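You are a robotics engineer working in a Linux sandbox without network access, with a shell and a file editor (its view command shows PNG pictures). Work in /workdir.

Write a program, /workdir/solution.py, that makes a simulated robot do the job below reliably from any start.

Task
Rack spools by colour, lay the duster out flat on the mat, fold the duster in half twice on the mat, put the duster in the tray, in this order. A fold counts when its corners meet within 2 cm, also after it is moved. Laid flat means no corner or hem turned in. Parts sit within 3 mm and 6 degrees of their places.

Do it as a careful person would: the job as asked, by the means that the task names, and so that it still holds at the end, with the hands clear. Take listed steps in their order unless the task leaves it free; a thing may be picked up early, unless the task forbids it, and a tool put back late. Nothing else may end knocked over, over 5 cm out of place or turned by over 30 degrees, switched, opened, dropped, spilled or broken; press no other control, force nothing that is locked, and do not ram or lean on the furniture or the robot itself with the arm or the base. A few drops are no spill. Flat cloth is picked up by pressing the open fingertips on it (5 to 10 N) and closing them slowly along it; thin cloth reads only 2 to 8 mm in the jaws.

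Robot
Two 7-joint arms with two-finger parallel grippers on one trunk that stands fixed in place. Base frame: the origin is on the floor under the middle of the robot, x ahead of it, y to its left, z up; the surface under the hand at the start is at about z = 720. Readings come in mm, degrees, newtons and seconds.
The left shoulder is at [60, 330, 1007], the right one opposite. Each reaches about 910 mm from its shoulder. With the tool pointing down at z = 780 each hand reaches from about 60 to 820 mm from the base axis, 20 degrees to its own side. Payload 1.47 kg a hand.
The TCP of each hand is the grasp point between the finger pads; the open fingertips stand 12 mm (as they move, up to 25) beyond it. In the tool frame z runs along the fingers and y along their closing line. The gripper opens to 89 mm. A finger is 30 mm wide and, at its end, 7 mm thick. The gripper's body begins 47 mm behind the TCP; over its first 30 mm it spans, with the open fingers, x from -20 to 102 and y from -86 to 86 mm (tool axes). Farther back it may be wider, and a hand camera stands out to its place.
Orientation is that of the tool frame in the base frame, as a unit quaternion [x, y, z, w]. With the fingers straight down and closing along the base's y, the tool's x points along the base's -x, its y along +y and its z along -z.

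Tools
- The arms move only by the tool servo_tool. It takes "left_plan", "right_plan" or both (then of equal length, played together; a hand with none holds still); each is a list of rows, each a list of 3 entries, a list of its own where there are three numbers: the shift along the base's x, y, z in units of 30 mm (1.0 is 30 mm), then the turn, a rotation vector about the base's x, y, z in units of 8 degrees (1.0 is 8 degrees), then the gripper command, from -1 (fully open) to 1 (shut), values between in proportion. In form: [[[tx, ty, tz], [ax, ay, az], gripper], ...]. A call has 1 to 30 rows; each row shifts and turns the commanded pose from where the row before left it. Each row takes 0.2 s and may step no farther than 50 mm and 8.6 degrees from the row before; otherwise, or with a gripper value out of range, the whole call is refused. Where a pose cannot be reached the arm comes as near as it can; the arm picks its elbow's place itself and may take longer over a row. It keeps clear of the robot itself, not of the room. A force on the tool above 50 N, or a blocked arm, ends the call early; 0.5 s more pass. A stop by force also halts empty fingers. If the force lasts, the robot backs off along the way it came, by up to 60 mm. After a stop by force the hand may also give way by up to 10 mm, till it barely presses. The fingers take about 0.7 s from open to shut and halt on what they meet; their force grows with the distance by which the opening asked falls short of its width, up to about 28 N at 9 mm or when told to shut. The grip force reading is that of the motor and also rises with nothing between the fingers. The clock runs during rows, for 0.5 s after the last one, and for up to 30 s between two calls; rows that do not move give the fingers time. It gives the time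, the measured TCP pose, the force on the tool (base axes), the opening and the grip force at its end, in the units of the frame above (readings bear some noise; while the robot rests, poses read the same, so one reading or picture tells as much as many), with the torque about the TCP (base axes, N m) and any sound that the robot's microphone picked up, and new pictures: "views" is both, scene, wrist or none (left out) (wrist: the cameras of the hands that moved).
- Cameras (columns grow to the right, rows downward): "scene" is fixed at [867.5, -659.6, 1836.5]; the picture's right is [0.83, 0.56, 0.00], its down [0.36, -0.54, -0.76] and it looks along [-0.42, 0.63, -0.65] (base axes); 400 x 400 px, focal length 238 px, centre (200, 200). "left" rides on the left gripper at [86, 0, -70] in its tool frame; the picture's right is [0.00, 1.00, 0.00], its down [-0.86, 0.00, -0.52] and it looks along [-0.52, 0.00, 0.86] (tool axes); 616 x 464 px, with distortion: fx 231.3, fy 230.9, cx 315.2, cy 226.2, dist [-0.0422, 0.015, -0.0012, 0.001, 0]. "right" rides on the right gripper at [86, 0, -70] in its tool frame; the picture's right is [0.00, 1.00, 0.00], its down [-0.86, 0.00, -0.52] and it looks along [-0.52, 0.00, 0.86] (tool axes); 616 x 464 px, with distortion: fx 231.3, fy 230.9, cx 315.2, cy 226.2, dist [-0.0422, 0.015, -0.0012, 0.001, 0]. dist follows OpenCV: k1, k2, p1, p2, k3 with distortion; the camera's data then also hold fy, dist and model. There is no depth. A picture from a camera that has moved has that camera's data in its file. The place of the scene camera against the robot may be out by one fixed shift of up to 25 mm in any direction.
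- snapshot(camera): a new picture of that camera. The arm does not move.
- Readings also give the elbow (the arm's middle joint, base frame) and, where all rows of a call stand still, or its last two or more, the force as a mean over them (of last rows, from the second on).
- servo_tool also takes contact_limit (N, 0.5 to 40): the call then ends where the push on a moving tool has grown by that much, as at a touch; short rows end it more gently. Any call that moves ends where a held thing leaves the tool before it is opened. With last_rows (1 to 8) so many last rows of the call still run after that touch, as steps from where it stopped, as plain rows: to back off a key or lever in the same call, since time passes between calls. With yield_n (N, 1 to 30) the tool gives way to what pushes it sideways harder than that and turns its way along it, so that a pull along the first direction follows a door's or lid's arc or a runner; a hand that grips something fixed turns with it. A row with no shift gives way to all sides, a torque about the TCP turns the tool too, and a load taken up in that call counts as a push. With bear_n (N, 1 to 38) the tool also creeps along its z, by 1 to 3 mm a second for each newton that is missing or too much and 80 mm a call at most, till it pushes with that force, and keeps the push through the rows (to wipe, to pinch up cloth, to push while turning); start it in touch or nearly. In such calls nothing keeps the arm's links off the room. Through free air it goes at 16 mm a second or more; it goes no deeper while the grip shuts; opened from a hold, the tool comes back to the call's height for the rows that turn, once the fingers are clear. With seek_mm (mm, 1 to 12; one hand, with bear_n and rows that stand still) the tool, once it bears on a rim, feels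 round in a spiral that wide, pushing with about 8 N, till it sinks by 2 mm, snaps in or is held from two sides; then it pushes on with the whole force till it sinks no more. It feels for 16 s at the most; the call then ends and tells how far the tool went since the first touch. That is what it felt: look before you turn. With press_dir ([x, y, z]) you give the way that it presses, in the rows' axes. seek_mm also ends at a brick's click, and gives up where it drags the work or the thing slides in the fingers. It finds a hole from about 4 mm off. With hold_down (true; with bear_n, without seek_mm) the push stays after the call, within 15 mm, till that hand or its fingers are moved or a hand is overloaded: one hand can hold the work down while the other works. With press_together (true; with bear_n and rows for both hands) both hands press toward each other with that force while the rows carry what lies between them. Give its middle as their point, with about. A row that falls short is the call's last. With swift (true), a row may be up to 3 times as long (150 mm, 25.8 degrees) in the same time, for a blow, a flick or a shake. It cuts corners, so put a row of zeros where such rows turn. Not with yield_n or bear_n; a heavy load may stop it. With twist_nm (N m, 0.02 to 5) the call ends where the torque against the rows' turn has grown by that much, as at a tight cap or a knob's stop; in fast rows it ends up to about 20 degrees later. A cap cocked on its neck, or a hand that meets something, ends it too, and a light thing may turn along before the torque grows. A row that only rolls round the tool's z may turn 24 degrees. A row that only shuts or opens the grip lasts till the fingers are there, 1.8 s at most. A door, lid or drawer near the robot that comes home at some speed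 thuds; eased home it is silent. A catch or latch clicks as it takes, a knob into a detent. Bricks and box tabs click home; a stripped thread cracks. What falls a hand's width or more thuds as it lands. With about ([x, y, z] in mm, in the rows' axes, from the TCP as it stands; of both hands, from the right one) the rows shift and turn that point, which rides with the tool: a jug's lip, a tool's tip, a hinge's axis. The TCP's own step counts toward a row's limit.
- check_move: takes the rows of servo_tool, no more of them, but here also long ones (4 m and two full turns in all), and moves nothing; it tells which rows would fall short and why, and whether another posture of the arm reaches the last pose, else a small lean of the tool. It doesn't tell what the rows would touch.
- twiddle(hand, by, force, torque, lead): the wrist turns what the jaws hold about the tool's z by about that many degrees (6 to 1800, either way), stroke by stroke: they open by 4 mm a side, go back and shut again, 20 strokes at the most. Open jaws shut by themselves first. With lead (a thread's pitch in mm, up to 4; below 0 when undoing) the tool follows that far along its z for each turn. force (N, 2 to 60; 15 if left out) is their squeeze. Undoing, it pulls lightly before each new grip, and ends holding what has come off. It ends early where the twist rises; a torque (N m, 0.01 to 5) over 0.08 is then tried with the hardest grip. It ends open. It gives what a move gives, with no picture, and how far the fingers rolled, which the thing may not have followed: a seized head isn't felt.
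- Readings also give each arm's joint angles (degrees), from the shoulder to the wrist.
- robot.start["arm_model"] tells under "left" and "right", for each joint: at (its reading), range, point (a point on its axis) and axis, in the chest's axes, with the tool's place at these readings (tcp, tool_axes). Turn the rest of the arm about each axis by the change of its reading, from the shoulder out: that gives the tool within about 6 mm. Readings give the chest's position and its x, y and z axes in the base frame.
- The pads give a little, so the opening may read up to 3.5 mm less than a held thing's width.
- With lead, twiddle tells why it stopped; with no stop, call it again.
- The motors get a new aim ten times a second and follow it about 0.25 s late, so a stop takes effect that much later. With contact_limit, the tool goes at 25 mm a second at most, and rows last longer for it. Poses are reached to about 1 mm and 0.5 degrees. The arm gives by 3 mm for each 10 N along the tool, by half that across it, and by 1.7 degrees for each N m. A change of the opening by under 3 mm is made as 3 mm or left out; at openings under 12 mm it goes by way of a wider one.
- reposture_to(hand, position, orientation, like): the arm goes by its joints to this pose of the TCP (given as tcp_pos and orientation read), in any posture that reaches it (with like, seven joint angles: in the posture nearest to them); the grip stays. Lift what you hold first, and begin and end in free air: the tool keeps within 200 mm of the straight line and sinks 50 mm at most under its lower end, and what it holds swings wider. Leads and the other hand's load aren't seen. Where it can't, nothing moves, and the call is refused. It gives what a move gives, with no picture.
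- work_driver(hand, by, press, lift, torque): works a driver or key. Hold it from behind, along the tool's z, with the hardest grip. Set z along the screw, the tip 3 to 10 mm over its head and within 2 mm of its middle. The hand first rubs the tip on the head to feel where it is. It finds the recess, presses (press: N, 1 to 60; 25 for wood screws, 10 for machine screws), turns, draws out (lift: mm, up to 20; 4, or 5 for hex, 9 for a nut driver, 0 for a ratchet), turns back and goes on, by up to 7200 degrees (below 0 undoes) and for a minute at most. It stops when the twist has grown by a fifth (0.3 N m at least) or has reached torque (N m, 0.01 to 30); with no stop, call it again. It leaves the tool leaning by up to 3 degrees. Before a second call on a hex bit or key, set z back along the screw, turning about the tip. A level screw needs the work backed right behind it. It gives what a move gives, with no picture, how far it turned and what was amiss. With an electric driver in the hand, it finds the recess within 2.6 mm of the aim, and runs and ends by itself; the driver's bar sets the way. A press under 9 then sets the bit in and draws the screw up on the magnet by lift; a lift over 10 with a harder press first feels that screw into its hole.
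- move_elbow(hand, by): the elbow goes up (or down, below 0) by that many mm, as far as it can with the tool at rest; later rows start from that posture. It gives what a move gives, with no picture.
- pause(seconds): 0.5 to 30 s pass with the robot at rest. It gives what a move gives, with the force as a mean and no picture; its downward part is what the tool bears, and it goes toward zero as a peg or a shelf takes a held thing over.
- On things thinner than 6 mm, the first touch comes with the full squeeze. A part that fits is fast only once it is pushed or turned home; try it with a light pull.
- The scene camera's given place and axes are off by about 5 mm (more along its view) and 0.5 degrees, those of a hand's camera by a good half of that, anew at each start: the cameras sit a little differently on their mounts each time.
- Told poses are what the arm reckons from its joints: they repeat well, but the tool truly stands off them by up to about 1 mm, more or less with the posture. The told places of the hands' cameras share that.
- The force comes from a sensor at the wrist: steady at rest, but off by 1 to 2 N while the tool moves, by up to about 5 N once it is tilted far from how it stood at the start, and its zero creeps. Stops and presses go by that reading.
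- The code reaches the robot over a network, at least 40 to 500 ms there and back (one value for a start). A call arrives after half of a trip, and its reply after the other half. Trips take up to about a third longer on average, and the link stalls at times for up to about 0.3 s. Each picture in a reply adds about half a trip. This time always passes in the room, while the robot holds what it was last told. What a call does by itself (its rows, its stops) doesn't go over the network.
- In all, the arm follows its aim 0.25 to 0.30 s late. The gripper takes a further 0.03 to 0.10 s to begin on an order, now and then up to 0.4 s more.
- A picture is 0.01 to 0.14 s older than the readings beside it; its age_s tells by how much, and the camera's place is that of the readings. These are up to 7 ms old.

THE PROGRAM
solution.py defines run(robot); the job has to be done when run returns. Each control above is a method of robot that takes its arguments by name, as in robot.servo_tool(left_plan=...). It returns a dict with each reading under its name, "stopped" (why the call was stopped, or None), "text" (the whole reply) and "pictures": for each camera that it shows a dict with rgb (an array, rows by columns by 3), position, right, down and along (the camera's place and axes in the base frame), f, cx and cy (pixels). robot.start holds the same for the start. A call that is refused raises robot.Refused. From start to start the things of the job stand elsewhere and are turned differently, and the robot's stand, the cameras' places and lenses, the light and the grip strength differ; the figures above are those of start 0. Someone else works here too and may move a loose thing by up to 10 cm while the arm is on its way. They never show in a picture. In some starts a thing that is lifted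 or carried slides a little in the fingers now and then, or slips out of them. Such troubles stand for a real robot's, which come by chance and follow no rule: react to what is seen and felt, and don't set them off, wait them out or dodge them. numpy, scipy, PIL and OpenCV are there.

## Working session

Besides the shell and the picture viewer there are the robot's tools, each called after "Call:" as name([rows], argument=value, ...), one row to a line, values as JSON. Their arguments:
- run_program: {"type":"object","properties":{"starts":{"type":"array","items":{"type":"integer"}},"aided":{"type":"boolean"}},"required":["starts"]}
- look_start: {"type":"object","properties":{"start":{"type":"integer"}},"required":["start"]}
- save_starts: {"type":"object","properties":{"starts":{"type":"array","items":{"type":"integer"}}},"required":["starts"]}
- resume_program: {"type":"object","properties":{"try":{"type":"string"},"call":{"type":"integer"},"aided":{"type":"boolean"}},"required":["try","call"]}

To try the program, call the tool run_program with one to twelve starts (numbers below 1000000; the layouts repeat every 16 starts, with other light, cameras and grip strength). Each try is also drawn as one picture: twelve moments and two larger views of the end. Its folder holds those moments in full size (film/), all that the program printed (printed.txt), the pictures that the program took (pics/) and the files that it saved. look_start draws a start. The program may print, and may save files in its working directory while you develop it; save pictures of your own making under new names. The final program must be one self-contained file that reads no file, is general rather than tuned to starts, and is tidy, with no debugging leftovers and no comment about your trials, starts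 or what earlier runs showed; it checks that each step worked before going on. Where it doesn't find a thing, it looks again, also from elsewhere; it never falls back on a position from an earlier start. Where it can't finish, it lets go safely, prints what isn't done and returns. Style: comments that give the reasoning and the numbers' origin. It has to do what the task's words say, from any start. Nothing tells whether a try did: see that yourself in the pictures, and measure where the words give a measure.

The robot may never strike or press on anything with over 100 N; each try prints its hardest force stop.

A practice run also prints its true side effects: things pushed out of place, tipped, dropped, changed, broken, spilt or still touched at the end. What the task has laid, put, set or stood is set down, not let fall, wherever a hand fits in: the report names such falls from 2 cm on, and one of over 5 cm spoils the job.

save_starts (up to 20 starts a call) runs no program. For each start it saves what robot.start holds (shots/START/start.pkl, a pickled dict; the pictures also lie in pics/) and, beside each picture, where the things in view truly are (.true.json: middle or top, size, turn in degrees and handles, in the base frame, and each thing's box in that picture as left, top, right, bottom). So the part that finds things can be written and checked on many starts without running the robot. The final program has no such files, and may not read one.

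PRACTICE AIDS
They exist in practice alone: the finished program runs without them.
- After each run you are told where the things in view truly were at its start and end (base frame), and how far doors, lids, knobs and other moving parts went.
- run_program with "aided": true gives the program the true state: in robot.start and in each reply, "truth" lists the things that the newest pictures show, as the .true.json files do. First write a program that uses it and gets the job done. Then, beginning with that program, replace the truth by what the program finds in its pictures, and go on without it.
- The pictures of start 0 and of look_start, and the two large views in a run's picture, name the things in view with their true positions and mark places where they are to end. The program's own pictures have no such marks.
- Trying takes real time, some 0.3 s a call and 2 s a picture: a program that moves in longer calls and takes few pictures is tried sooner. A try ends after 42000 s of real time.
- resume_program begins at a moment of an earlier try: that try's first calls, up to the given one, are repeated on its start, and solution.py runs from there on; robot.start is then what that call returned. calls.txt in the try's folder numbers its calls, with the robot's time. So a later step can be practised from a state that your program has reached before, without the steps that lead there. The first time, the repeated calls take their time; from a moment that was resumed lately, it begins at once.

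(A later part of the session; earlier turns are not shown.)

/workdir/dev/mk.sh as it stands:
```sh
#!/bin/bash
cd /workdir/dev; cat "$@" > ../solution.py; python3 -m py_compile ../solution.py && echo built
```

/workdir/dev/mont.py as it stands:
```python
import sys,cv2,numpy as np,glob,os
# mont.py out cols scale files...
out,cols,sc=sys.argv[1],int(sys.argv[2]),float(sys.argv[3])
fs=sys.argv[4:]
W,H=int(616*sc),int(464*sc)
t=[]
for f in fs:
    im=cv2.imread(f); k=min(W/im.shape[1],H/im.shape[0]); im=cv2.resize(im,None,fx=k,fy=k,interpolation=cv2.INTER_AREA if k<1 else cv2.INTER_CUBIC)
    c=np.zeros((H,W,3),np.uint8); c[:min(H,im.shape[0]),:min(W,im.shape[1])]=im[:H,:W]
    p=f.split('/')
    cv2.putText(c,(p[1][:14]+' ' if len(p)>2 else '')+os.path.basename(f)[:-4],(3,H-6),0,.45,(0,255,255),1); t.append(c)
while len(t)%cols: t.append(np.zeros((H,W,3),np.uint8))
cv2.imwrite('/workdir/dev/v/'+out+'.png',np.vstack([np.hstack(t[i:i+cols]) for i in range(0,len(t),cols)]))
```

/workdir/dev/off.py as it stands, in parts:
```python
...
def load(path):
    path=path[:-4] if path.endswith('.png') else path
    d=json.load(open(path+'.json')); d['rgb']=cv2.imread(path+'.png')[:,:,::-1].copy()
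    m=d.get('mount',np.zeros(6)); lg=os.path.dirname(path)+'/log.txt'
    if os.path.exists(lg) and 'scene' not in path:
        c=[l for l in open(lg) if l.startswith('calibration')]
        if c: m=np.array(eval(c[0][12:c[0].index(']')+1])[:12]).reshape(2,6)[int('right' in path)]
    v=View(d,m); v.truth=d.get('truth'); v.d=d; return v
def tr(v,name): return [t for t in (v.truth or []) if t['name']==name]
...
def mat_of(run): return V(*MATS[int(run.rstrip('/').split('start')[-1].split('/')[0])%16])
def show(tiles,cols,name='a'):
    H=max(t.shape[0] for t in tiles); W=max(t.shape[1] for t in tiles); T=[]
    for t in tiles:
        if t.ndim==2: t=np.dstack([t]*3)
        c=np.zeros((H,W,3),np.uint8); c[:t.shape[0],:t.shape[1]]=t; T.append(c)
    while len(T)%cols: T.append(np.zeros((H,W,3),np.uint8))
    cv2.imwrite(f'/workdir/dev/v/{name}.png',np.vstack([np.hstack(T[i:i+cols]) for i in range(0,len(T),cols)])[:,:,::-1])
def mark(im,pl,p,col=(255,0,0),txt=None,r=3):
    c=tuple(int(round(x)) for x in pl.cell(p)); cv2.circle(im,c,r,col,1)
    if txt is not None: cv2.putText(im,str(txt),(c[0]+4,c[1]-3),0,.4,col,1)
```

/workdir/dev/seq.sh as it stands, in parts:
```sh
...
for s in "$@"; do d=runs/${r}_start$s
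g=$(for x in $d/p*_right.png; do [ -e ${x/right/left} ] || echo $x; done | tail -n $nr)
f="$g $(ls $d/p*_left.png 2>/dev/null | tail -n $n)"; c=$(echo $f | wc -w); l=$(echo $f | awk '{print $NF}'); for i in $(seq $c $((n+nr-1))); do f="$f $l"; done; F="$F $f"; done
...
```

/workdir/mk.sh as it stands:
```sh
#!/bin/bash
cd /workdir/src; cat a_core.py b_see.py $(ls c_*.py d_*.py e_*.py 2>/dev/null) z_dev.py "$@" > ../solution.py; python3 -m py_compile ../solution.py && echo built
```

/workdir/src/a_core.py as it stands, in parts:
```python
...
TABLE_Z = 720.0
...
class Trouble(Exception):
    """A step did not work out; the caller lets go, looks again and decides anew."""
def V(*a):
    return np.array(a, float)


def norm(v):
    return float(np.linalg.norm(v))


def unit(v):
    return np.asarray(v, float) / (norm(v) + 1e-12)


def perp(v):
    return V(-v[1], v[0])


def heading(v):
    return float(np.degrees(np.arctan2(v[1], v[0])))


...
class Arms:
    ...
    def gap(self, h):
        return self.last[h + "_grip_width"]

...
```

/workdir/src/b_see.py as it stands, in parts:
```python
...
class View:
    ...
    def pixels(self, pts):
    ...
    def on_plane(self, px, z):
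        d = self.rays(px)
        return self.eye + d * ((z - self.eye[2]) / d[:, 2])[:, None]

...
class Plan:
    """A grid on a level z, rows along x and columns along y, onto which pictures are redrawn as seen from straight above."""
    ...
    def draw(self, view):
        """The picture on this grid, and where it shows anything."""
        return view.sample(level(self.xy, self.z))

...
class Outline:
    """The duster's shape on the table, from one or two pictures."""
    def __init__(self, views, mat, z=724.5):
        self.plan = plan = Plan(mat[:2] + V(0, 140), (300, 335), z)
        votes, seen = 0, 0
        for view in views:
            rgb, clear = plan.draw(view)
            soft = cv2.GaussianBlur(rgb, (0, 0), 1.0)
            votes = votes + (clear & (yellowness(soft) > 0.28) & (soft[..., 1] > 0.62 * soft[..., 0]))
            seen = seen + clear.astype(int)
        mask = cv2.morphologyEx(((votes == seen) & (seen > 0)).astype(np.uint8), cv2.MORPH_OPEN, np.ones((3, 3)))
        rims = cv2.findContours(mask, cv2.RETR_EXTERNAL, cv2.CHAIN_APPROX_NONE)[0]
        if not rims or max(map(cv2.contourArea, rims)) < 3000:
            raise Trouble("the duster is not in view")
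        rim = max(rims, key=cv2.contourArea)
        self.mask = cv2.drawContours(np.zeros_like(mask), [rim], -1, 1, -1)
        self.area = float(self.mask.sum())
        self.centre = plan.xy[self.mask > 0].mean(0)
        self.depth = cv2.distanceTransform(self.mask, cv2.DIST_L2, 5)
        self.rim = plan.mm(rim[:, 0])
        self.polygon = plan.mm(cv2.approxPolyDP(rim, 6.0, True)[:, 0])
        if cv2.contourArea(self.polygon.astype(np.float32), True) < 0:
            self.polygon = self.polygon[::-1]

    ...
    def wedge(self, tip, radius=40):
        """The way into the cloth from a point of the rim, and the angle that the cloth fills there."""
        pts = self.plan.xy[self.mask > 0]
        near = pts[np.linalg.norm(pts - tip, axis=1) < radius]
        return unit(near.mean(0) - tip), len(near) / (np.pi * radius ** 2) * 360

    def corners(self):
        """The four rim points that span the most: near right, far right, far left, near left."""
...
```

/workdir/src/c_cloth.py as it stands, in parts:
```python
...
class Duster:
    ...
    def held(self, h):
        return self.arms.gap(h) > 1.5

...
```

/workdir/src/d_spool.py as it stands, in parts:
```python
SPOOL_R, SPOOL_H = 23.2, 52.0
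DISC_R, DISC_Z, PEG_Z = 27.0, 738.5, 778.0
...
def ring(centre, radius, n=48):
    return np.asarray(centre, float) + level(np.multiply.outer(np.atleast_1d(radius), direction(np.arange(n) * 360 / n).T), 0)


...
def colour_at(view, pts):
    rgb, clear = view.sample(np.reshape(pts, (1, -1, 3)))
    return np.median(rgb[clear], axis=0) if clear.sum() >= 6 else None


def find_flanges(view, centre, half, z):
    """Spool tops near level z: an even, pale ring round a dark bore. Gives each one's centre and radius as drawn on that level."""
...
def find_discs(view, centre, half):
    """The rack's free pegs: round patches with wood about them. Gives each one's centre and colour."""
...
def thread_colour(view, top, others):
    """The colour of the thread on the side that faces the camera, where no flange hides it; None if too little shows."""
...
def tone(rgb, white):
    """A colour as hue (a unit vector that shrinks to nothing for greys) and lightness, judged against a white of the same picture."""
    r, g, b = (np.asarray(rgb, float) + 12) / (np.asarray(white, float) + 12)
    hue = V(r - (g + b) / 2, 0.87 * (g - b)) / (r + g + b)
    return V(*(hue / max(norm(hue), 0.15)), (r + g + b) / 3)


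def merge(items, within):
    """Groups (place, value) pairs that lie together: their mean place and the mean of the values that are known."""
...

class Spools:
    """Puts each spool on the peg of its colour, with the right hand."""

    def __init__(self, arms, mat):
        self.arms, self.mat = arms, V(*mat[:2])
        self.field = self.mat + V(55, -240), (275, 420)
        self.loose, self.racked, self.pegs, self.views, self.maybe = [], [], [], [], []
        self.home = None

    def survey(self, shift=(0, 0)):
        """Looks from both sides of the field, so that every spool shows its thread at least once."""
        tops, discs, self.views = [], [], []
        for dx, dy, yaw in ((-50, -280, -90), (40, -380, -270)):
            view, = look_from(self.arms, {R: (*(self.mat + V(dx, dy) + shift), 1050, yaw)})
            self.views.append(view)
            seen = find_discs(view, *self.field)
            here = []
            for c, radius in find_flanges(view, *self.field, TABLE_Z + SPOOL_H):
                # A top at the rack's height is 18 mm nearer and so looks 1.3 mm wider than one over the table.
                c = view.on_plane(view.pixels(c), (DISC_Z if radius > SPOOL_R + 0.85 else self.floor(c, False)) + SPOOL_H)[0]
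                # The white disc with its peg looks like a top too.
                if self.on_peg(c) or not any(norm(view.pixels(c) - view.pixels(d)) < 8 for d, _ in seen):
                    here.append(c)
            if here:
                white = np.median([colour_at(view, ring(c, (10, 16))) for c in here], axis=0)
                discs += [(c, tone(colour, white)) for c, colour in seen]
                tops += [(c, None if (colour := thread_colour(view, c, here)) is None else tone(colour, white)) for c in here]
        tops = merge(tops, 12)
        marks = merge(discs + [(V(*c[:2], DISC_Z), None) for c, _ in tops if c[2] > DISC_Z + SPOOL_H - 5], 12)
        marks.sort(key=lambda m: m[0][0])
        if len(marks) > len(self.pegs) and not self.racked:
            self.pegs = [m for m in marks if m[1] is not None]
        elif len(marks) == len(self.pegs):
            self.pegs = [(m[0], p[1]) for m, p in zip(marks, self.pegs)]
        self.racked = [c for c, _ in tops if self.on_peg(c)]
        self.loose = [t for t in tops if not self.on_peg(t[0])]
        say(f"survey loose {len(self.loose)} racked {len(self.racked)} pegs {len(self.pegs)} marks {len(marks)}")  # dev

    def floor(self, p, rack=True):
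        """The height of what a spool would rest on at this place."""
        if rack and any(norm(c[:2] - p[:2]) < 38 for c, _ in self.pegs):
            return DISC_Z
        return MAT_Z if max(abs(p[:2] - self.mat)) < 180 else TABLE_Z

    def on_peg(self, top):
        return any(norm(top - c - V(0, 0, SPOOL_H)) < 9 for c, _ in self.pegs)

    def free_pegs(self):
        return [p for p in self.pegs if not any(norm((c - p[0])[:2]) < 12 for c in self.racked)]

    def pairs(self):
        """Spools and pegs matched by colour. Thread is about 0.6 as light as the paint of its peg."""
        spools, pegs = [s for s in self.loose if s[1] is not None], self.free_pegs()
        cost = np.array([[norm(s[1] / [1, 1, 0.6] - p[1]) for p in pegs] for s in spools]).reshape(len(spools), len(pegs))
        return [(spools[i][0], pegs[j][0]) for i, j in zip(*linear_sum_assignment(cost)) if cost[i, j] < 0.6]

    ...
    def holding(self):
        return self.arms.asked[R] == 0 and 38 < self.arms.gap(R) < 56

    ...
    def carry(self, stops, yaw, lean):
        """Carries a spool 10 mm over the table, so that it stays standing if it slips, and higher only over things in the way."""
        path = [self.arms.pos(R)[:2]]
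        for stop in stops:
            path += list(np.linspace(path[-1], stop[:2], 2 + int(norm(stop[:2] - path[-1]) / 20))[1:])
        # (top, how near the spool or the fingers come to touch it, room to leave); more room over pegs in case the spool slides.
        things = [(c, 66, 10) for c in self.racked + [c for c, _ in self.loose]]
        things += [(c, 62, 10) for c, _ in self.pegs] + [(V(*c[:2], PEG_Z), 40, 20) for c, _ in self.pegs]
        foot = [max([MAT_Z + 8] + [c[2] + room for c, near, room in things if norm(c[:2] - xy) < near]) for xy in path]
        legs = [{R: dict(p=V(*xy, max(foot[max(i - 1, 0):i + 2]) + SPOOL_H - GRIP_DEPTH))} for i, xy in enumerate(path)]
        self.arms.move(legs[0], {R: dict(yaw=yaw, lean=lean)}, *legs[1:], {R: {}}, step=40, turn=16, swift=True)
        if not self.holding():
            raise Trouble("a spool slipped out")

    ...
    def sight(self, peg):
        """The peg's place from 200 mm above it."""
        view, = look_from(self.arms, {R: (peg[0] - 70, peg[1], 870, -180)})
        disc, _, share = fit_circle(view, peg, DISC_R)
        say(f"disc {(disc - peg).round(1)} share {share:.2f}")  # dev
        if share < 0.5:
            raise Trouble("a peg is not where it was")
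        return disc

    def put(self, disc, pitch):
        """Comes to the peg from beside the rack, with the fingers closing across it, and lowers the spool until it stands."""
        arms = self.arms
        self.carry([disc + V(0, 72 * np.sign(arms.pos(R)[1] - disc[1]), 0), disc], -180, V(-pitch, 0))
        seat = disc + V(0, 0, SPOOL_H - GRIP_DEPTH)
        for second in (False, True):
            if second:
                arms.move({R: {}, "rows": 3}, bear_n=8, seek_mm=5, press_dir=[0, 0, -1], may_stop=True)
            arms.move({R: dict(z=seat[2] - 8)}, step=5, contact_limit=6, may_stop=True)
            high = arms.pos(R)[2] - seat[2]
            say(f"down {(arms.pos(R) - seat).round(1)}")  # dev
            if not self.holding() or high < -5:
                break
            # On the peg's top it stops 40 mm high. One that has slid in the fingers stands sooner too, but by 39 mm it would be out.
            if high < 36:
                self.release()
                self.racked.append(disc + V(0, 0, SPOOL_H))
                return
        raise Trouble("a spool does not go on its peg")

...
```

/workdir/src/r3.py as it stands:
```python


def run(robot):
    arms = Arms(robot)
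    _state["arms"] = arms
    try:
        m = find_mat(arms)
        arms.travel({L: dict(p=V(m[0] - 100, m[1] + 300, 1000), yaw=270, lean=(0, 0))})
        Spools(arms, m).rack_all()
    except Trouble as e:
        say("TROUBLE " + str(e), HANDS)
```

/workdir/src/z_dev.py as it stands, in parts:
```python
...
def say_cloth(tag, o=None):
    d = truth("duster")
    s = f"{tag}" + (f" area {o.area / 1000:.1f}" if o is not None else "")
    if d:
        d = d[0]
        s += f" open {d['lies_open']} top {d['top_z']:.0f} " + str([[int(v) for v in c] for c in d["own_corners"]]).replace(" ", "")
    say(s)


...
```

```bash
cd /workdir; for s in 3 6 10 12 14 15; do echo == $s; cat runs/055_start$s/log.txt | grep -v "^\[.*\(shut\|take\|over\|disc\)\|^calib\|changed by as much\|down \[.* -\?[01]\.[0-9]* *\]" | cut -c1-130 | cut -d'|' -f1; done
```

```text
== 3
   tidy left [-41.5, 7.8, 68.2, 107.7, -7.7, 69.5, 19.4] [20.6, 3.1, 2.8, 107.8, -0.3, 69.0, 13.8]
[8 t=24] survey loose 6 racked 0 pegs 6 marks 6
[42 t=98] down [ 0.4  0.  19. ]
[46 t=104] trouble a spool has gone from its place 
[50 t=113] survey loose 2 racked 4 pegs 6 marks 6
[70 t=160] survey loose 0 racked 6 pegs 6 marks 6
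== 6
[7 t=21] survey loose 6 racked 0 pegs 6 marks 6
[32 t=72] down [ 1.3 -6.7 40.5]
   ! 33 the right tool went since the first touch: [-8.2, -2.7, -4.6]
[34 t=91] down [-5.5 -9.6 34.1]
[46 t=114] trouble a peg is not where it was 
[50 t=122] survey loose 2 racked 4 pegs 6 marks 6
   ! 65 stopped in row 19 (right hand): the held thing left the tool; the commanded pose is now the measured one
[65 t=158] trouble stopped in row 19 (right hand): the held thing left the tool; the commanded pose is now the measured one 
[69 t=167] survey loose 0 racked 5 pegs 6 marks 6
maybe [(0.48, [389.0, -104.0]), (0.19, [404.0, -3.0]), (0.09, [490.0, -30.0]), (0.09, [556.0, -27.0]), (0.39, [397.0, -109.0]), (0
close [ 393. -106.  742.] [(0.53, [387.7, -104.0, 742.5], 57)]
[70 t=171] stand [15, -8, 6, 6, 6, 6]
   tidy right [81.5, 30.3, -66.6, 81.0, 28.0, 86.3, -73.8] [33.7, 16.9, -0.3, 81.8, 0.5, 81.2, -56.6]
[82 t=202] survey loose 1 racked 5 pegs 6 marks 6
[93 t=230] survey loose 0 racked 6 pegs 6 marks 6
== 10
[7 t=22] survey loose 6 racked 0 pegs 6 marks 6
[14 t=39] down [ 0.1  0.8 -3.2]
[50 t=121] down [-0.1  0.1 -2.2]
[63 t=152] survey loose 0 racked 6 pegs 6 marks 6
== 12
   tidy right [88.1, -15.3, -60.3, 97.0, -13.2, 90.5, -148.5] [19.1, -6.4, -1.6, 97.4, -0.2, 88.9, -159.7]
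[8 t=20] survey loose 6 racked 0 pegs 7 marks 7
[13 t=30] trouble the fingers did not close on the spool 
[17 t=40] survey loose 6 racked 0 pegs 7 marks 7
[60 t=136] down [ 0.4 -0.3 50.6]
   ! 61 the right tool went since the first touch: [-10.4, 1.4, -1.0]
[62 t=150] down [-10.6   1.6   9.8]
[65 t=154] trouble a peg is not where it was 
[69 t=162] survey loose 1 racked 5 pegs 7 marks 7
   tidy right [122.1, -41.0, -87.3, 90.3, -40.9, 91.4, -55.7] [-14.7, 9.1, 23.6, 93.0, -3.7, 78.5, -80.6]
[81 t=193] survey loose 0 racked 6 pegs 7 marks 7
maybe [(0.1, [455.0, -181.0]), (0.08, [667.0, -292.0]), (0.22, [381.0, -277.0]), (0.19, [467.0, -186.0]), (0.18, [521.0, -196.0]),
close [ 381. -277.  742.] [(0.22, [401.4, -259.9, 742.5], 2)]
close [ 401. -260.  742.] []
close [ 521. -196.  742.] [(0.1, [532.2, -226.3, 745.5], 0)]
close [ 725. -195.  742.] []
close [ 658. -196.  742.] []
close [ 589. -196.  742.] [(0.08, [592.2, -226.3, 745.5], 0)]
[89 t=215] survey loose 0 racked 6 pegs 7 marks 6
maybe [(0.11, [538.0, -289.0]), (0.1, [444.0, -186.0]), (0.16, [461.0, 71.0]), (0.14, [463.0, -185.0]), (0.14, [528.0, -192.0]), (
close [461.  71. 742.] []
close [ 528. -192.  742.] []
close [737.  66. 742.] []
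close [ 454. -186.  742.] [(0.09, [446.1, -179.1, 745.5], -73)]
close [ 596. -192.  742.] []
[96 t=236] survey loose 0 racked 6 pegs 7 marks 7
maybe [(0.09, [600.0, -288.0]), (0.09, [528.0, -288.0]), (0.09, [454.0, -188.0]), (0.08, [665.0, -289.0]), (0.25, [382.0, -309.0])
close [ 382. -309.  742.] []
close [ 725. -189.  742.] [(0.09, [755.2, -178.8, 745.5], 76)]
close [ 656. -190.  742.] []
close [745.  64. 742.] []
close [ 587. -190.  742.] []
[103 t=257] survey loose 0 racked 6 pegs 7 marks 7
maybe [(0.1, [449.0, -180.0]), (0.08, [464.0, -226.0]), (0.2, [464.0, -190.0]), (0.17, [728.0, -196.0]), (0.16, [661.0, -196.0]), 
close [ 728. -196.  742.] [(0.09, [757.8, -181.6, 745.5], 79), (0.09, [719.9, -226.3, 745.5], 7)]
close [ 661. -196.  742.] []
close [ 380. -285.  742.] [(0.19, [400.5, -261.8, 742.5], 4)]
close [ 400. -262.  742.] []
close [ 457. -185.  742.] [(0.09, [445.0, -179.0, 745.5], -78)]
close [ 525. -197.  742.] [(0.11, [531.6, -226.8, 745.5], -1)]
== 14
   tidy right [98.2, -20.6, -65.6, 96.2, -18.8, 92.7, -144.0] [20.0, -5.9, -2.4, 96.6, -0.5, 89.7, -159.8]
[8 t=21] survey loose 6 racked 0 pegs 6 marks 6
[64 t=147] survey loose 0 racked 6 pegs 6 marks 6
== 15
   tidy right [106.5, -28.8, -67.0, 95.7, -26.3, 95.6, -137.8] [20.1, -6.4, -2.8, 97.1, 0.1, 89.2, -160.0]
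[8 t=23] survey loose 6 racked 0 pegs 6 marks 6
[64 t=156] survey loose 0 racked 6 pegs 6 marks 6
```

```bash
cd /workdir; sed -n '/^\[2[4-9] /,/^\[36 /p' runs/055_start6/log.txt | cut -c1-220 | head -12; sed -n 26,35p runs/055_start6/calls.txt; cat > dev/t4.py <<'E'
exec(open('/workdir/dev/off.py').read())
for f in ('007','008'):
    v=load(f'runs/055_start12/p{f}_right.png')
    print([(c[:2].round().tolist(),col.tolist()) for c,col in find_discs(v,V(655,-265),(275,420))])
E
python3 dev/t4.py; python3 dev/mont.py a 2 0.9 runs/055_start6/p027_right.png runs/055_start6/p028_right.png runs/055_start6/p092_right.png runs/055_start12/p008_right.png
```

```text
[26 t=60] disc [-0.4  1.3  0. ] share 1.00
[27 t=62] take room 15 moved 1.3 [ 613.3 -103.   772. ] | r [613, -104, 836] y-180 l8,0 F[0.0, 0.1, 0.0] g62.0
   ! 32 stopped in row 6 (right hand): the force on the tool changed by as much as was asked; the commanded pose now lies on the row's line, as far along as the tool got
[32 t=72] down [ 1.3 -6.7 40.5]
   ! 33 the right tool went since the first touch: [-8.2, -2.7, -4.6]
   ! 34 stopped in row 3 (right hand): the force on the tool changed by as much as was asked; the commanded pose now lies on the row's line, as far along as the tool got
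[34 t=91] down [-5.5 -9.6 34.1]
[37 t=95] disc [-0.6  7.7  0. ] share 0.85
[38 t=97] take room 15 moved 1.8 [ 699.2 -136.9  772. ] | r [699, -140, 836] y-180 l-0,0 F[-0.4, 0.2, 0.0] g62.0
   ! 43 stopped in row 14 (right hand): the force on the tool changed by as much as was asked; the commanded pose now lies on the row's line, as far along as the tool got
[43 t=110] down [ 0.5  0.1 -0.5]
[46 t=114] disc [ 0.  -0.1  0. ] share 0.46
26 59.9 s servo_tool
27 61.5 s servo_tool
28 62.4 s servo_tool
29 65.4 s servo_tool
30 67.1 s servo_tool
31 70.3 s servo_tool
32 72.2 s servo_tool
33 89.5 s servo_tool
34 90.7 s servo_tool
35 91.7 s servo_tool
[([636.0, -256.0], [65.0, 103.0, 193.5]), ([574.0, -256.0], [69.0, 142.0, 104.0]), ([698.0, -256.0], [218.0, 230.5, 240.5]), ([450.0, -256.0], [188.0, 78.0, 87.5]), ([512.0, -256.0], [218.0, 198.5, 83.0]), ([760.0, -256.0], [64.0, 72.0, 86.0])]
[([636.0, -256.0], [71.5, 109.0, 202.0]), ([575.0, -256.0], [72.5, 148.0, 107.0]), ([698.0, -255.0], [225.0, 236.0, 243.0]), ([450.0, -256.0], [182.0, 71.0, 79.0]), ([513.0, -255.0], [219.0, 198.5, 78.0]), ([760.0, -256.0], [63.0, 70.0, 81.0]), ([401.0, -350.0], [221.5, 234.0, 239.0])][ WARN:0@0.013] global loadsave.cpp:275 findDecoder imread_('runs/055_start6/p028_right.png'): can't open/read file: check file path/integrity
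Traceback (most recent call last):
  File "/workdir/dev/mont.py", line 8, in <module>
    im=cv2.imread(f); k=min(W/im.shape[1],H/im.shape[0]); im=cv2.resize(im,None,fx=k,fy=k,interpolation=cv2.INTER_AREA if k<1 else cv2.INTER_CUBIC)
                              ^^^^^^^^
AttributeError: 'NoneType' object has no attribute 'shape'
```

View /workdir/dev/v/a.png

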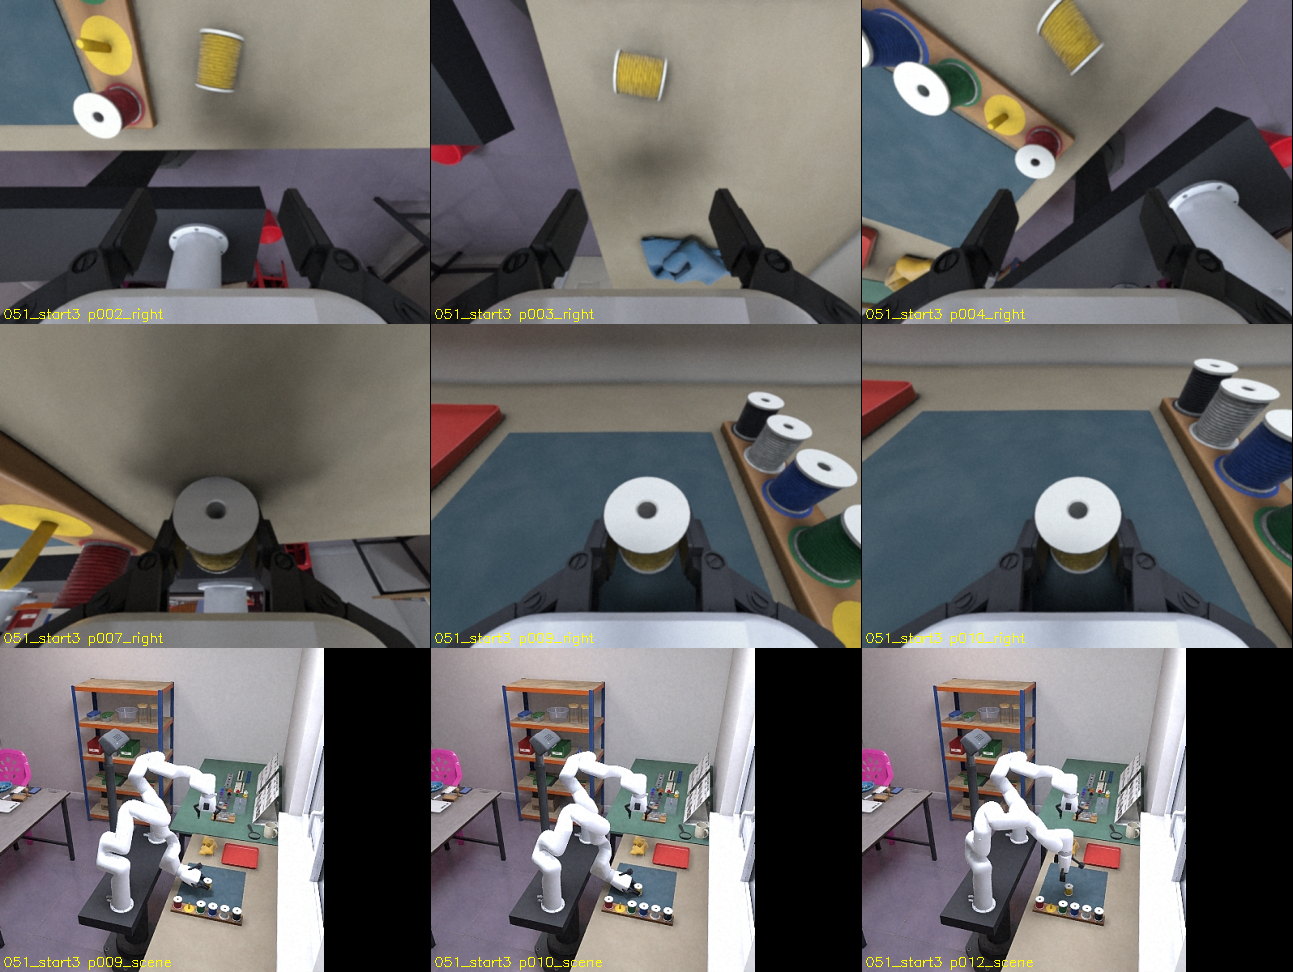

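```bash
cd /workdir; python3 - <<'E'
s=open('src/d_spool.py').read()
s=s.replace('''class Spools:''','''def even_row(marks):
    """The evenly spaced straight row that most of these points lie on: its places from the near end on, or [] if there is none."""
    marks, best = np.reshape(marks, (-1, 3)), []
    for a, b in combinations(marks, 2):
        if 2 * DISC_R < norm(b - a) < 3 * DISC_R:
            start, step = a, (b - a) * np.sign(b[0] - a[0])
            for within in (14, 5, 4):
                k = np.round((marks - start) @ step / (step @ step))
                on = np.linalg.norm(marks - start - np.outer(k, step), axis=1) < within
                if len(set(k[on])) > 1:
                    step, start = np.polyfit(k[on], marks[on], 1)
            if len(set(k[on])) > max(len(best) - 1, 2) and np.ptp(k[on]) < len(set(k[on])) + 2:
                best = list(start + np.outer(np.arange(k[on].min(), k[on].max() + 1), step))
    return best


class Spools:''')
a=s.index("        tops, discs, self.views = [], [], []"); b=s.index("    def floor(")
s=s[:a]+'''        self.views = [look_from(self.arms, {R: (*(self.mat + V(dx, dy) + shift), 1050, yaw)})[0] for dx, dy, yaw in ((-50, -280, -90), (40, -380, -270))]
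        discs = [find_discs(view, *self.field) for view in self.views]
        # A top at the rack's height is 18 mm nearer and so looks 1.3 mm wider than one over the table.
        tops = [[view.on_plane(view.pixels(c), (DISC_Z if radius > SPOOL_R + 0.85 else self.floor(c, False)) + SPOOL_H)[0]
                 for c, radius in find_flanges(view, *self.field, TABLE_Z + SPOOL_H)] for view in self.views]
        row = even_row([c for seen in discs for c, _ in seen] + [c - V(0, 0, SPOOL_H) for c in sum(tops, []) if c[2] > DISC_Z + SPOOL_H - 5])
        if len(row) == len(self.pegs):
            self.pegs = [(c, colour) for c, (_, colour) in zip(row, self.pegs)]
        elif len(row) > len(self.pegs) and not self.racked:
            self.pegs = [(c, None) for c in row]
        spools, paints = [], []
        for view, seen, here in zip(self.views, discs, tops):
            seen = [(d, colour) for d, colour in seen if self.on_peg(d + V(0, 0, SPOOL_H))]
            # The white disc with its peg looks like a spool's top too.
            here = [c for c in here if self.on_peg(c) or all(norm(view.pixels(c) - view.pixels(d)) > 8 for d, _ in seen)]
            if here:
                white = np.median([colour_at(view, ring(c, (10, 16))) for c in here], axis=0)
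                paints += [(c, tone(colour, white)) for c, colour in seen]
                spools += [(c, None if (colour := thread_colour(view, c, here)) is None else tone(colour, white)) for c in here]
        self.pegs = [(c, merge([(c, colour)] + paints, 12)[0][1] if colour is None else colour) for c, colour in self.pegs]
        spools = merge(spools, 12)
        self.racked = [c for c, _ in spools if self.on_peg(c)]
        self.loose = [s for s in spools if not self.on_peg(s[0])]
        say(f"survey loose {len(self.loose)} racked {len(self.racked)} pegs {len(self.pegs)} row {len(row)}")  # dev

'''+s[b:]
s=s.replace("norm(top - c - V(0, 0, SPOOL_H)) < 9 for","norm(top - c - V(0, 0, SPOOL_H)) < 7 for")
s=s.replace("spools, pegs = [s for s in self.loose if s[1] is not None], self.free_pegs()","spools, pegs = ([t for t in things if t[1] is not None] for things in (self.loose, self.free_pegs()))")
s=s.replace('''room to leave); more room over pegs in case the spool slides.
        things = [(c, 66, 10) for c in self.racked + [c for c, _ in self.loose]]
        things += [(c, 62, 10) for c, _ in self.pegs] + [(V(*c[:2], PEG_Z), 40, 20) for c, _ in self.pegs]''','''room to leave). A spool can slide by 39 mm and still be held.
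        things = [(c, 50, 41) for c in self.racked + [c for c, _ in self.loose]] + [(c, 66, 10) for c in self.racked + [c for c, _ in self.loose]]
        things += [(c, 62, 10) for c, _ in self.pegs] + [(V(*c[:2], PEG_Z), 40, 41) for c, _ in self.pegs]''')
s=s.replace('''            if not self.holding() or high < -5:
                break
            # On the peg's top it stops 40 mm high. One that has slid in the fingers stands sooner too, but by 39 mm it would be out.''','''            # On the peg's top it stops 40 mm high, and is then worth a search for the bore; higher, it has slid and is better taken anew.
            if not self.holding() or not -6 < high < 45:
                break''')
s=s.replace('''        if share < 0.5:
            raise Trouble("a peg''','''        if share < 0.5 or norm(disc - peg) > 5:
            raise Trouble("a peg''')
open('src/d_spool.py','w').write(s)
E
./mk.sh r3.py; cat > dev/t6.py <<'E'
exec(open('/workdir/dev/off.py').read())
def say(s,*a): print('  ',s)
for d in sorted(glob.glob('runs/05[05]_start*')):
    fs=[f for f in sorted(glob.glob(d+'/p*_right.png')) if 1100<load(f).eye[2]<1135 and int(f[-13:-10])>5]
    fs=[f for f in fs if not os.path.exists(f.replace('right','left'))]
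    S=Spools(None,mat_of(d)); print(d)
    for a,b in list(zip(fs[::2],fs[1::2]))[:5]:
        q=[load(a),load(b)]; T=tr(q[1],'spool')
        look_from=lambda arms,p:[q.pop(0)]
        say=lambda *a:None
        S.survey(); print('   ',a[-13:-10],len(S.loose),len(S.racked),len(S.pegs),'pairs',len(S.pairs()),'| true',sum(abs(t['centre'][2]-746)<2 for t in T),sum(t['centre'][2]>760 for t in T))
E
python3 dev/t6.py
```

```text
built
runs/050_start18
    006 6 0 6 pairs 6 | true 6 0
    062 0 6 6 pairs 0 | true 0 6
runs/050_start27
    006 6 0 6 pairs 6 | true 6 0
    064 0 6 6 pairs 0 | true 0 6
runs/050_start3
    006 6 0 6 pairs 6 | true 6 0
    041 2 3 6 pairs 2 | true 2 3
    050 2 3 6 pairs 2 | true 2 3
    070 0 5 6 pairs 0 | true 0 5
runs/050_start6
    006 6 0 6 pairs 6 | true 6 0
    064 1 5 6 pairs 1 | true 1 5
    075 0 6 6 pairs 0 | true 0 6
runs/055_start10
    006 6 0 6 pairs 6 | true 6 0
    062 0 6 6 pairs 0 | true 0 6
runs/055_start12
    007 6 0 6 pairs 6 | true 6 0
    016 6 0 6 pairs 6 | true 6 0
    068 1 5 6 pairs 1 | true 1 5
    079 0 6 6 pairs 0 | true 0 6
    088 0 6 6 pairs 0 | true 0 6
runs/055_start14
    007 6 0 6 pairs 6 | true 6 0
    063 0 6 6 pairs 0 | true 0 6
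runs/055_start15
    007 6 0 6 pairs 6 | true 6 0
    063 0 6 6 pairs 0 | true 0 6
runs/055_start3
    007 6 0 6 pairs 6 | true 6 0
    049 2 4 6 pairs 2 | true 2 4
    069 0 6 6 pairs 0 | true 0 6
runs/055_start6
    006 6 0 6 pairs 6 | true 6 0
    049 5 1 6 pairs 5 | true 2 4
    068 3 2 6 pairs 3 | true 0 5
    080 5 1 6 pairs 5 | true 1 5
    092 3 3 6 pairs 3 | true 0 6
```

```bash
cd /workdir; python3 - <<'E'
s=open('src/d_spool.py').read()
s=s.replace('''        elif len(row) > len(self.pegs) and not self.racked:
            self.pegs = [(c, None) for c in row]
''','''        elif len(row) > len(self.pegs) and not self.racked:
            self.pegs = [(c, None) for c in row]
        elif row:
            step = row[1] - row[0]
            self.pegs = [(row[0] + step * np.round((c - row[0]) @ step / (step @ step)), colour) for c, colour in self.pegs]
''')
open('src/d_spool.py','w').write(s)
E
./mk.sh r3.py; sed -i "s/05\[05\]_start\*/055_start6/" dev/t6.py; python3 dev/t6.py; python3 dev/mont.py a 2 0.9 runs/055_start6/p092_right.png runs/055_start6/p093_right.png
```

```text
built
runs/055_start6
    006 6 0 6 pairs 6 | true 6 0
    049 3 3 6 pairs 3 | true 2 4
    068 1 4 6 pairs 1 | true 0 5
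    080 2 4 6 pairs 2 | true 1 5
    092 1 5 6 pairs 1 | true 0 6
```

View /workdir/dev/v/a.png

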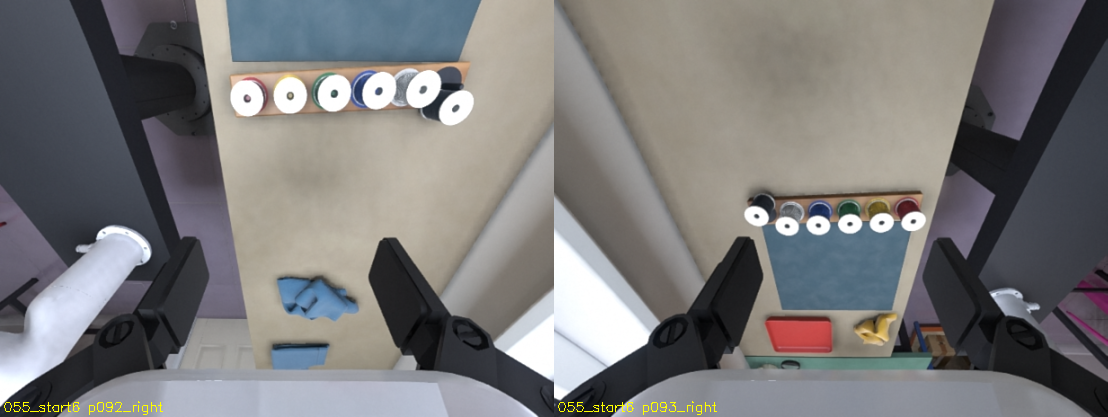

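```bash
cd /workdir; python3 - <<'E'
s=open('src/d_spool.py').read()
s=s.replace('''        """The peg's place from 200 mm above it."""
''','''        """The peg's place from 200 mm above it, unless a spool stands on its disc."""
        if any(norm((c - peg)[:2]) < DISC_R + SPOOL_R for c, _ in self.loose):
            return peg
''')
open('src/d_spool.py','w').write(s)
s=open('src/b_see.py').read()
s=s.replace("Plan(mat[:2] + V(0, 140), (300, 335), z)","Plan(mat[:2] + V(0, 170), (320, 440), z)")
open('src/b_see.py','w').write(s)
E
cat > dev/t7.py <<'E'
exec(open('/workdir/dev/off.py').read())
T=[]
ds=sorted(glob.glob('runs/055_start*')+glob.glob('runs/046_start*'))
for d in ds:
    m=mat_of(d)
    fs=[f for f in sorted(glob.glob(d+'/p*_left.png')) if len(tr(load(f),'duster'))]
    fs=[f for f in fs if f[-12:-9] in (('005','006') if '046' in d else ('002','003'))]
    vs=[load(f) for f in fs]; v=vs[-1]; t=tr(v,'duster')[0]
    o=Outline([v],m,721.5); pl=Plan(V(*t['centre'][:2])+V(10,20),(110,130),721.5,1); im=pl.draw(v)[0]
    for i,c in enumerate(t['own_corners']): mark(im,pl,c,txt=i)
    for c in o.polygon: mark(im,pl,c,(0,0,255),r=2)
    T.append(im)
show(T,4)
E
python3 dev/t7.py
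```

```text
(no output)
```

View /workdir/dev/v/a.png

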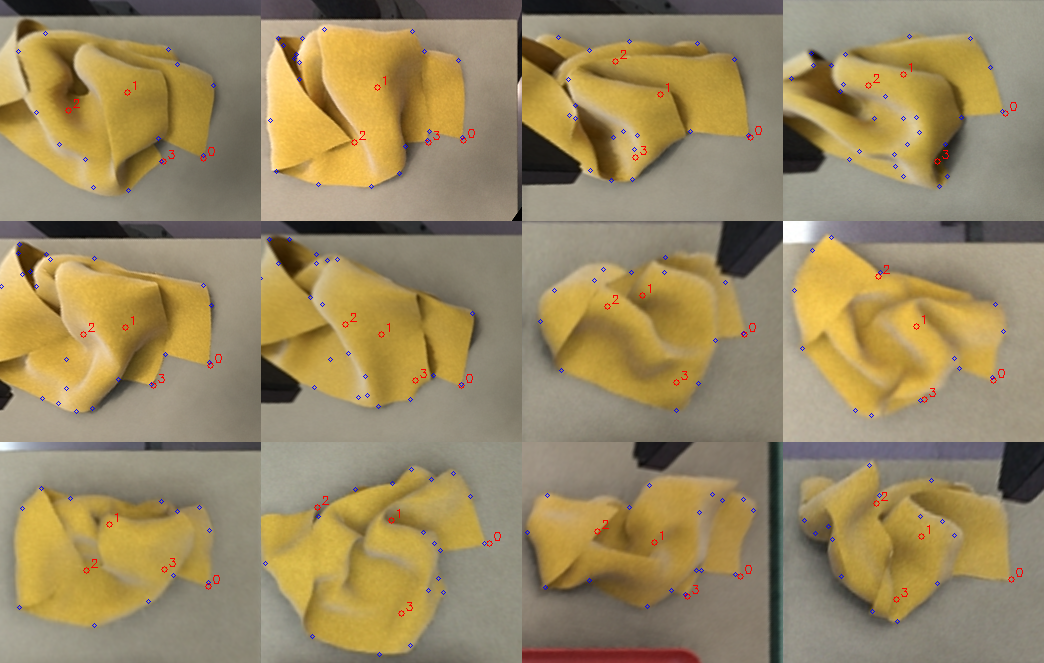

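```bash
cd /workdir; python3 - <<'E'
s=open('src/b_see.py').read()
s+='''
    def best_corner(self):
        """The rim point most like a true corner of a heap: square close up and farther in, and standing well out."""
        def fault(c):
            return abs(self.wedge(c, 12)[1] - 97) + abs(self.wedge(c, 26)[1] - 88) - 0.25 * norm(c - self.centre)
        rough = min(self.polygon, key=fault)
        inward = self.wedge(rough, 26)[0]
        return min(self.rim[np.linalg.norm(self.rim - rough, axis=1) < 8], key=lambda c: c @ inward), inward

    def frame(self):
        """Where the straight lines along the four sides cross, and how far the rim falls short of each crossing and each side."""
        quad, lines, dents = self.corners(), [], []
        for a, b in zip(quad, np.roll(quad, -1, 0)):
            u = unit(b - a)
            along, inward = (self.rim - a) @ u, (self.rim - a) @ perp(u)
            side = (along > 12) & (along < norm(b - a) - 12) & (abs(inward) < 45)
            if side.sum() < 20:
                return quad, np.full(4, 99.0), np.full(4, 99.0)
            keep = side
            for _ in range(4):
                line = np.polyfit(along[keep], inward[keep], 1)
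                off = inward - np.polyval(line, along)
                keep = side & (off < np.percentile(off[side], 60) + 0.5)
            lines.append((a + perp(u) * line[1], u + perp(u) * line[0]))
            dents.append(off[side].max())
        quad = np.array([p + d * np.linalg.solve(np.c_[d, -e], q - p)[0] for (p, d), (q, e) in zip(lines, np.roll(lines, 1, 0))])
        return quad, np.linalg.norm(self.rim - quad[:, None], axis=2).min(1), np.array(dents)
'''
open('src/b_see.py','w').write(s)
E
cat > dev/t8.py <<'E'
exec(open('/workdir/dev/off.py').read())
for d in sorted(glob.glob('runs/055_start*')+glob.glob('runs/046_start*')):
    m=mat_of(d); f=d+('/p006_left.png' if '046' in d else '/p002_left.png'); v=load(f); t=tr(v,'duster')[0]
    o=Outline([v],m,721.5); c,i=o.best_corner(); print(d[5:],[round(norm(c-V(*k[:2]))) for k in t['own_corners']],round(heading(-i)),end='; ')
print()
T=[]
for d in sorted(glob.glob('runs/04[05]_start*')):
    m=mat_of(d)
    for f in sorted(glob.glob(d+'/p*_left.png')):
        g=f.replace('left','right')
        if not os.path.exists(g): continue
        v=load(f); t=tr(v,'duster')
        if not t or v.eye[2]<1050: continue
        t=t[0]
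        if t['lies_open']<0.9: continue
        o=Outline([v,load(g)],m); q,gap,dent=o.frame(); tc=np.array(t['own_corners'])
        miss=[round(min(norm(c[:2]-p) for c in tc)) for p in q]
        print(len(T),f[5:-9],t['lies_open'],'top',round(t['top_z']-723),'A',round(o.area/1000,1),'sides',np.linalg.norm(q-np.roll(q,-1,0),axis=1).round().astype(int),'gap',gap.round().astype(int),'dent',dent.round().astype(int),'true',miss)
        pl=Plan(q.mean(0),170,724,1.6); im=pl.draw(v)[0]
        for c in tc: mark(im,pl,c)
        cv2.putText(im,str(len(T)),(3,12),0,.45,(255,255,255),1); T.append(im)
show(T,6)
E
python3 dev/t8.py
```

```text
046_start17 [2, 99, 142, 39] 31; 046_start18 [3, 98, 107, 33] 39; 046_start22 [278, 181, 135, 177] -78; 046_start26 [4, 106, 136, 82] 55; 046_start27 [2, 91, 129, 59] 42; 046_start29 [1, 94, 131, 46] 31; 055_start10 [82, 79, 115, 129] 172; 055_start12 [3, 91, 152, 70] 36; 055_start14 [3, 114, 122, 45] 40; 055_start15 [5, 96, 171, 109] 59; 055_start3 [3, 90, 147, 56] 41; 055_start6 [95, 62, 91, 126] 108; 
0 040_start10/p042 0.93 top 18 A 72.2 sides [263 259 285 273] gap [3 7 5 6] dent [ 1  2  4 13] true [16, 2, 10, 8]
1 040_start10/p052 0.98 top 21 A 75.8 sides [272 264 299 270] gap [ 4  8  3 10] dent [2 3 1 8] true [6, 5, 6, 7]
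2 040_start10/p062 0.91 top 18 A 71.6 sides [274 258 285 264] gap [3 3 2 1] dent [49  3  4 18] true [7, 11, 3, 4]
3 040_start10/p067 0.99 top 14 A 76.3 sides [287 263 291 267] gap [ 4 13  2  3] dent [ 2 11  1  2] true [5, 6, 6, 2]
4 040_start2/p046 0.9 top 26 A 71.2 sides [284 247 297 250] gap [5 3 5 4] dent [20  7  4 62] true [26, 15, 8, 1]
5 040_start2/p051 0.91 top 26 A 71.6 sides [273 263 298 246] gap [4 2 5 4] dent [32 41  3 62] true [30, 14, 6, 2]
6 040_start2/p061 0.94 top 29 A 75.1 sides [278 262 303 262] gap [5 2 2 7] dent [28  3  2  5] true [14, 12, 5, 3]
7 040_start2/p066 0.98 top 19 A 76.2 sides [285 262 298 266] gap [1 2 3 2] dent [17 43  1  1] true [9, 15, 4, 2]
8 040_start2/p071 0.97 top 18 A 78.0 sides [290 266 299 268] gap [3 1 1 4] dent [15  2  1  2] true [7, 11, 4, 1]
9 040_start6/p075 0.93 top 21 A 72.6 sides [276 269 274 268] gap [20  7  5  4] dent [ 5  2  7 16] true [19, 4, 11, 4]
10 040_start9/p046 0.98 top 9 A 76.5 sides [283 262 290 272] gap [4 1 4 0] dent [2 4 4 1] true [1, 7, 2, 5]
11 040_start9/p051 1.0 top 6 A 79.7 sides [289 269 293 276] gap [4 0 2 3] dent [1 3 2 1] true [3, 4, 2, 1]
12 040_start9/p056 0.99 top 7 A 78.2 sides [285 270 288 273] gap [4 1 1 1] dent [2 2 2 1] true [3, 6, 3, 4]
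13 040_start9/p061 1.0 top 6 A 80.1 sides [290 272 292 275] gap [3 0 2 3] dent [2 2 1 0] true [2, 4, 2, 2]
14 040_start9/p066 1.0 top 7 A 79.2 sides [288 272 291 272] gap [3 0 1 2] dent [1 1 1 1] true [2, 5, 1, 3]
15 040_start9/p071 1.0 top 6 A 80.3 sides [290 273 294 275] gap [2 1 1 2] dent [2 1 1 1] true [2, 4, 1, 2]
16 045_start10/p073 0.97 top 15 A 75.2 sides [267 280 271 284] gap [ 4 11 12  2] dent [7 4 3 6] true [6, 3, 11, 4]
17 045_start10/p078 0.98 top 11 A 76.8 sides [266 289 272 283] gap [4 2 9 2] dent [2 3 2 4] true [5, 11, 7, 3]
18 045_start10/p083 0.98 top 11 A 77.3 sides [267 290 272 283] gap [2 3 9 2] dent [3 2 1 4] true [6, 10, 6, 3]
19 045_start13/p052 0.99 top 12 A 75.1 sides [262 285 267 283] gap [1 9 3 2] dent [7 3 2 1] true [13, 6, 3, 7]
20 045_start13/p057 0.99 top 13 A 75.5 sides [263 284 268 284] gap [1 9 3 2] dent [5 4 2 1] true [13, 6, 3, 8]
21 045_start13/p062 1.0 top 11 A 76.4 sides [266 289 265 284] gap [1 5 0 4] dent [1 2 1 1] true [13, 4, 3, 6]
22 045_start2/p047 0.9 top 18 A 72.7 sides [296 249 275 276] gap [ 7 38  6  5] dent [42 77  6  4] true [6, 37, 13, 7]
23 045_start2/p052 0.98 top 14 A 78.2 sides [294 265 293 274] gap [ 0 27  1  2] dent [ 6 19  3  1] true [5, 18, 4, 3]
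24 045_start2/p057 0.98 top 8 A 78.7 sides [291 270 290 271] gap [0 7 3 2] dent [4 6 1 1] true [6, 8, 4, 3]
25 045_start2/p062 0.97 top 9 A 78.1 sides [285 273 289 270] gap [0 6 2 1] dent [3 6 1 1] true [6, 9, 4, 4]
26 045_start3/p044 0.98 top 17 A 77.9 sides [289 266 292 268] gap [1 5 3 4] dent [5 2 2 2] true [7, 7, 2, 3]
27 045_start3/p049 0.98 top 12 A 78.0 sides [289 267 293 268] gap [1 3 3 4] dent [6 2 3 2] true [7, 4, 3, 2]
28 045_start3/p054 0.93 top 22 A 75.0 sides [288 275 273 264] gap [0 5 2 0] dent [ 8  2 11  2] true [6, 6, 5, 5]
29 045_start9/p043 0.98 top 13 A 77.9 sides [290 261 291 275] gap [4 6 1 2] dent [5 3 1 1] true [4, 7, 3, 3]
30 045_start9/p048 1.0 top 13 A 79.5 sides [289 269 291 277] gap [6 3 2 2] dent [3 2 1 1] true [6, 3, 3, 2]
31 045_start9/p053 1.0 top 11 A 79.5 sides [289 270 290 276] gap [4 2 0 1] dent [3 1 1 1] true [5, 2, 2, 4]
```

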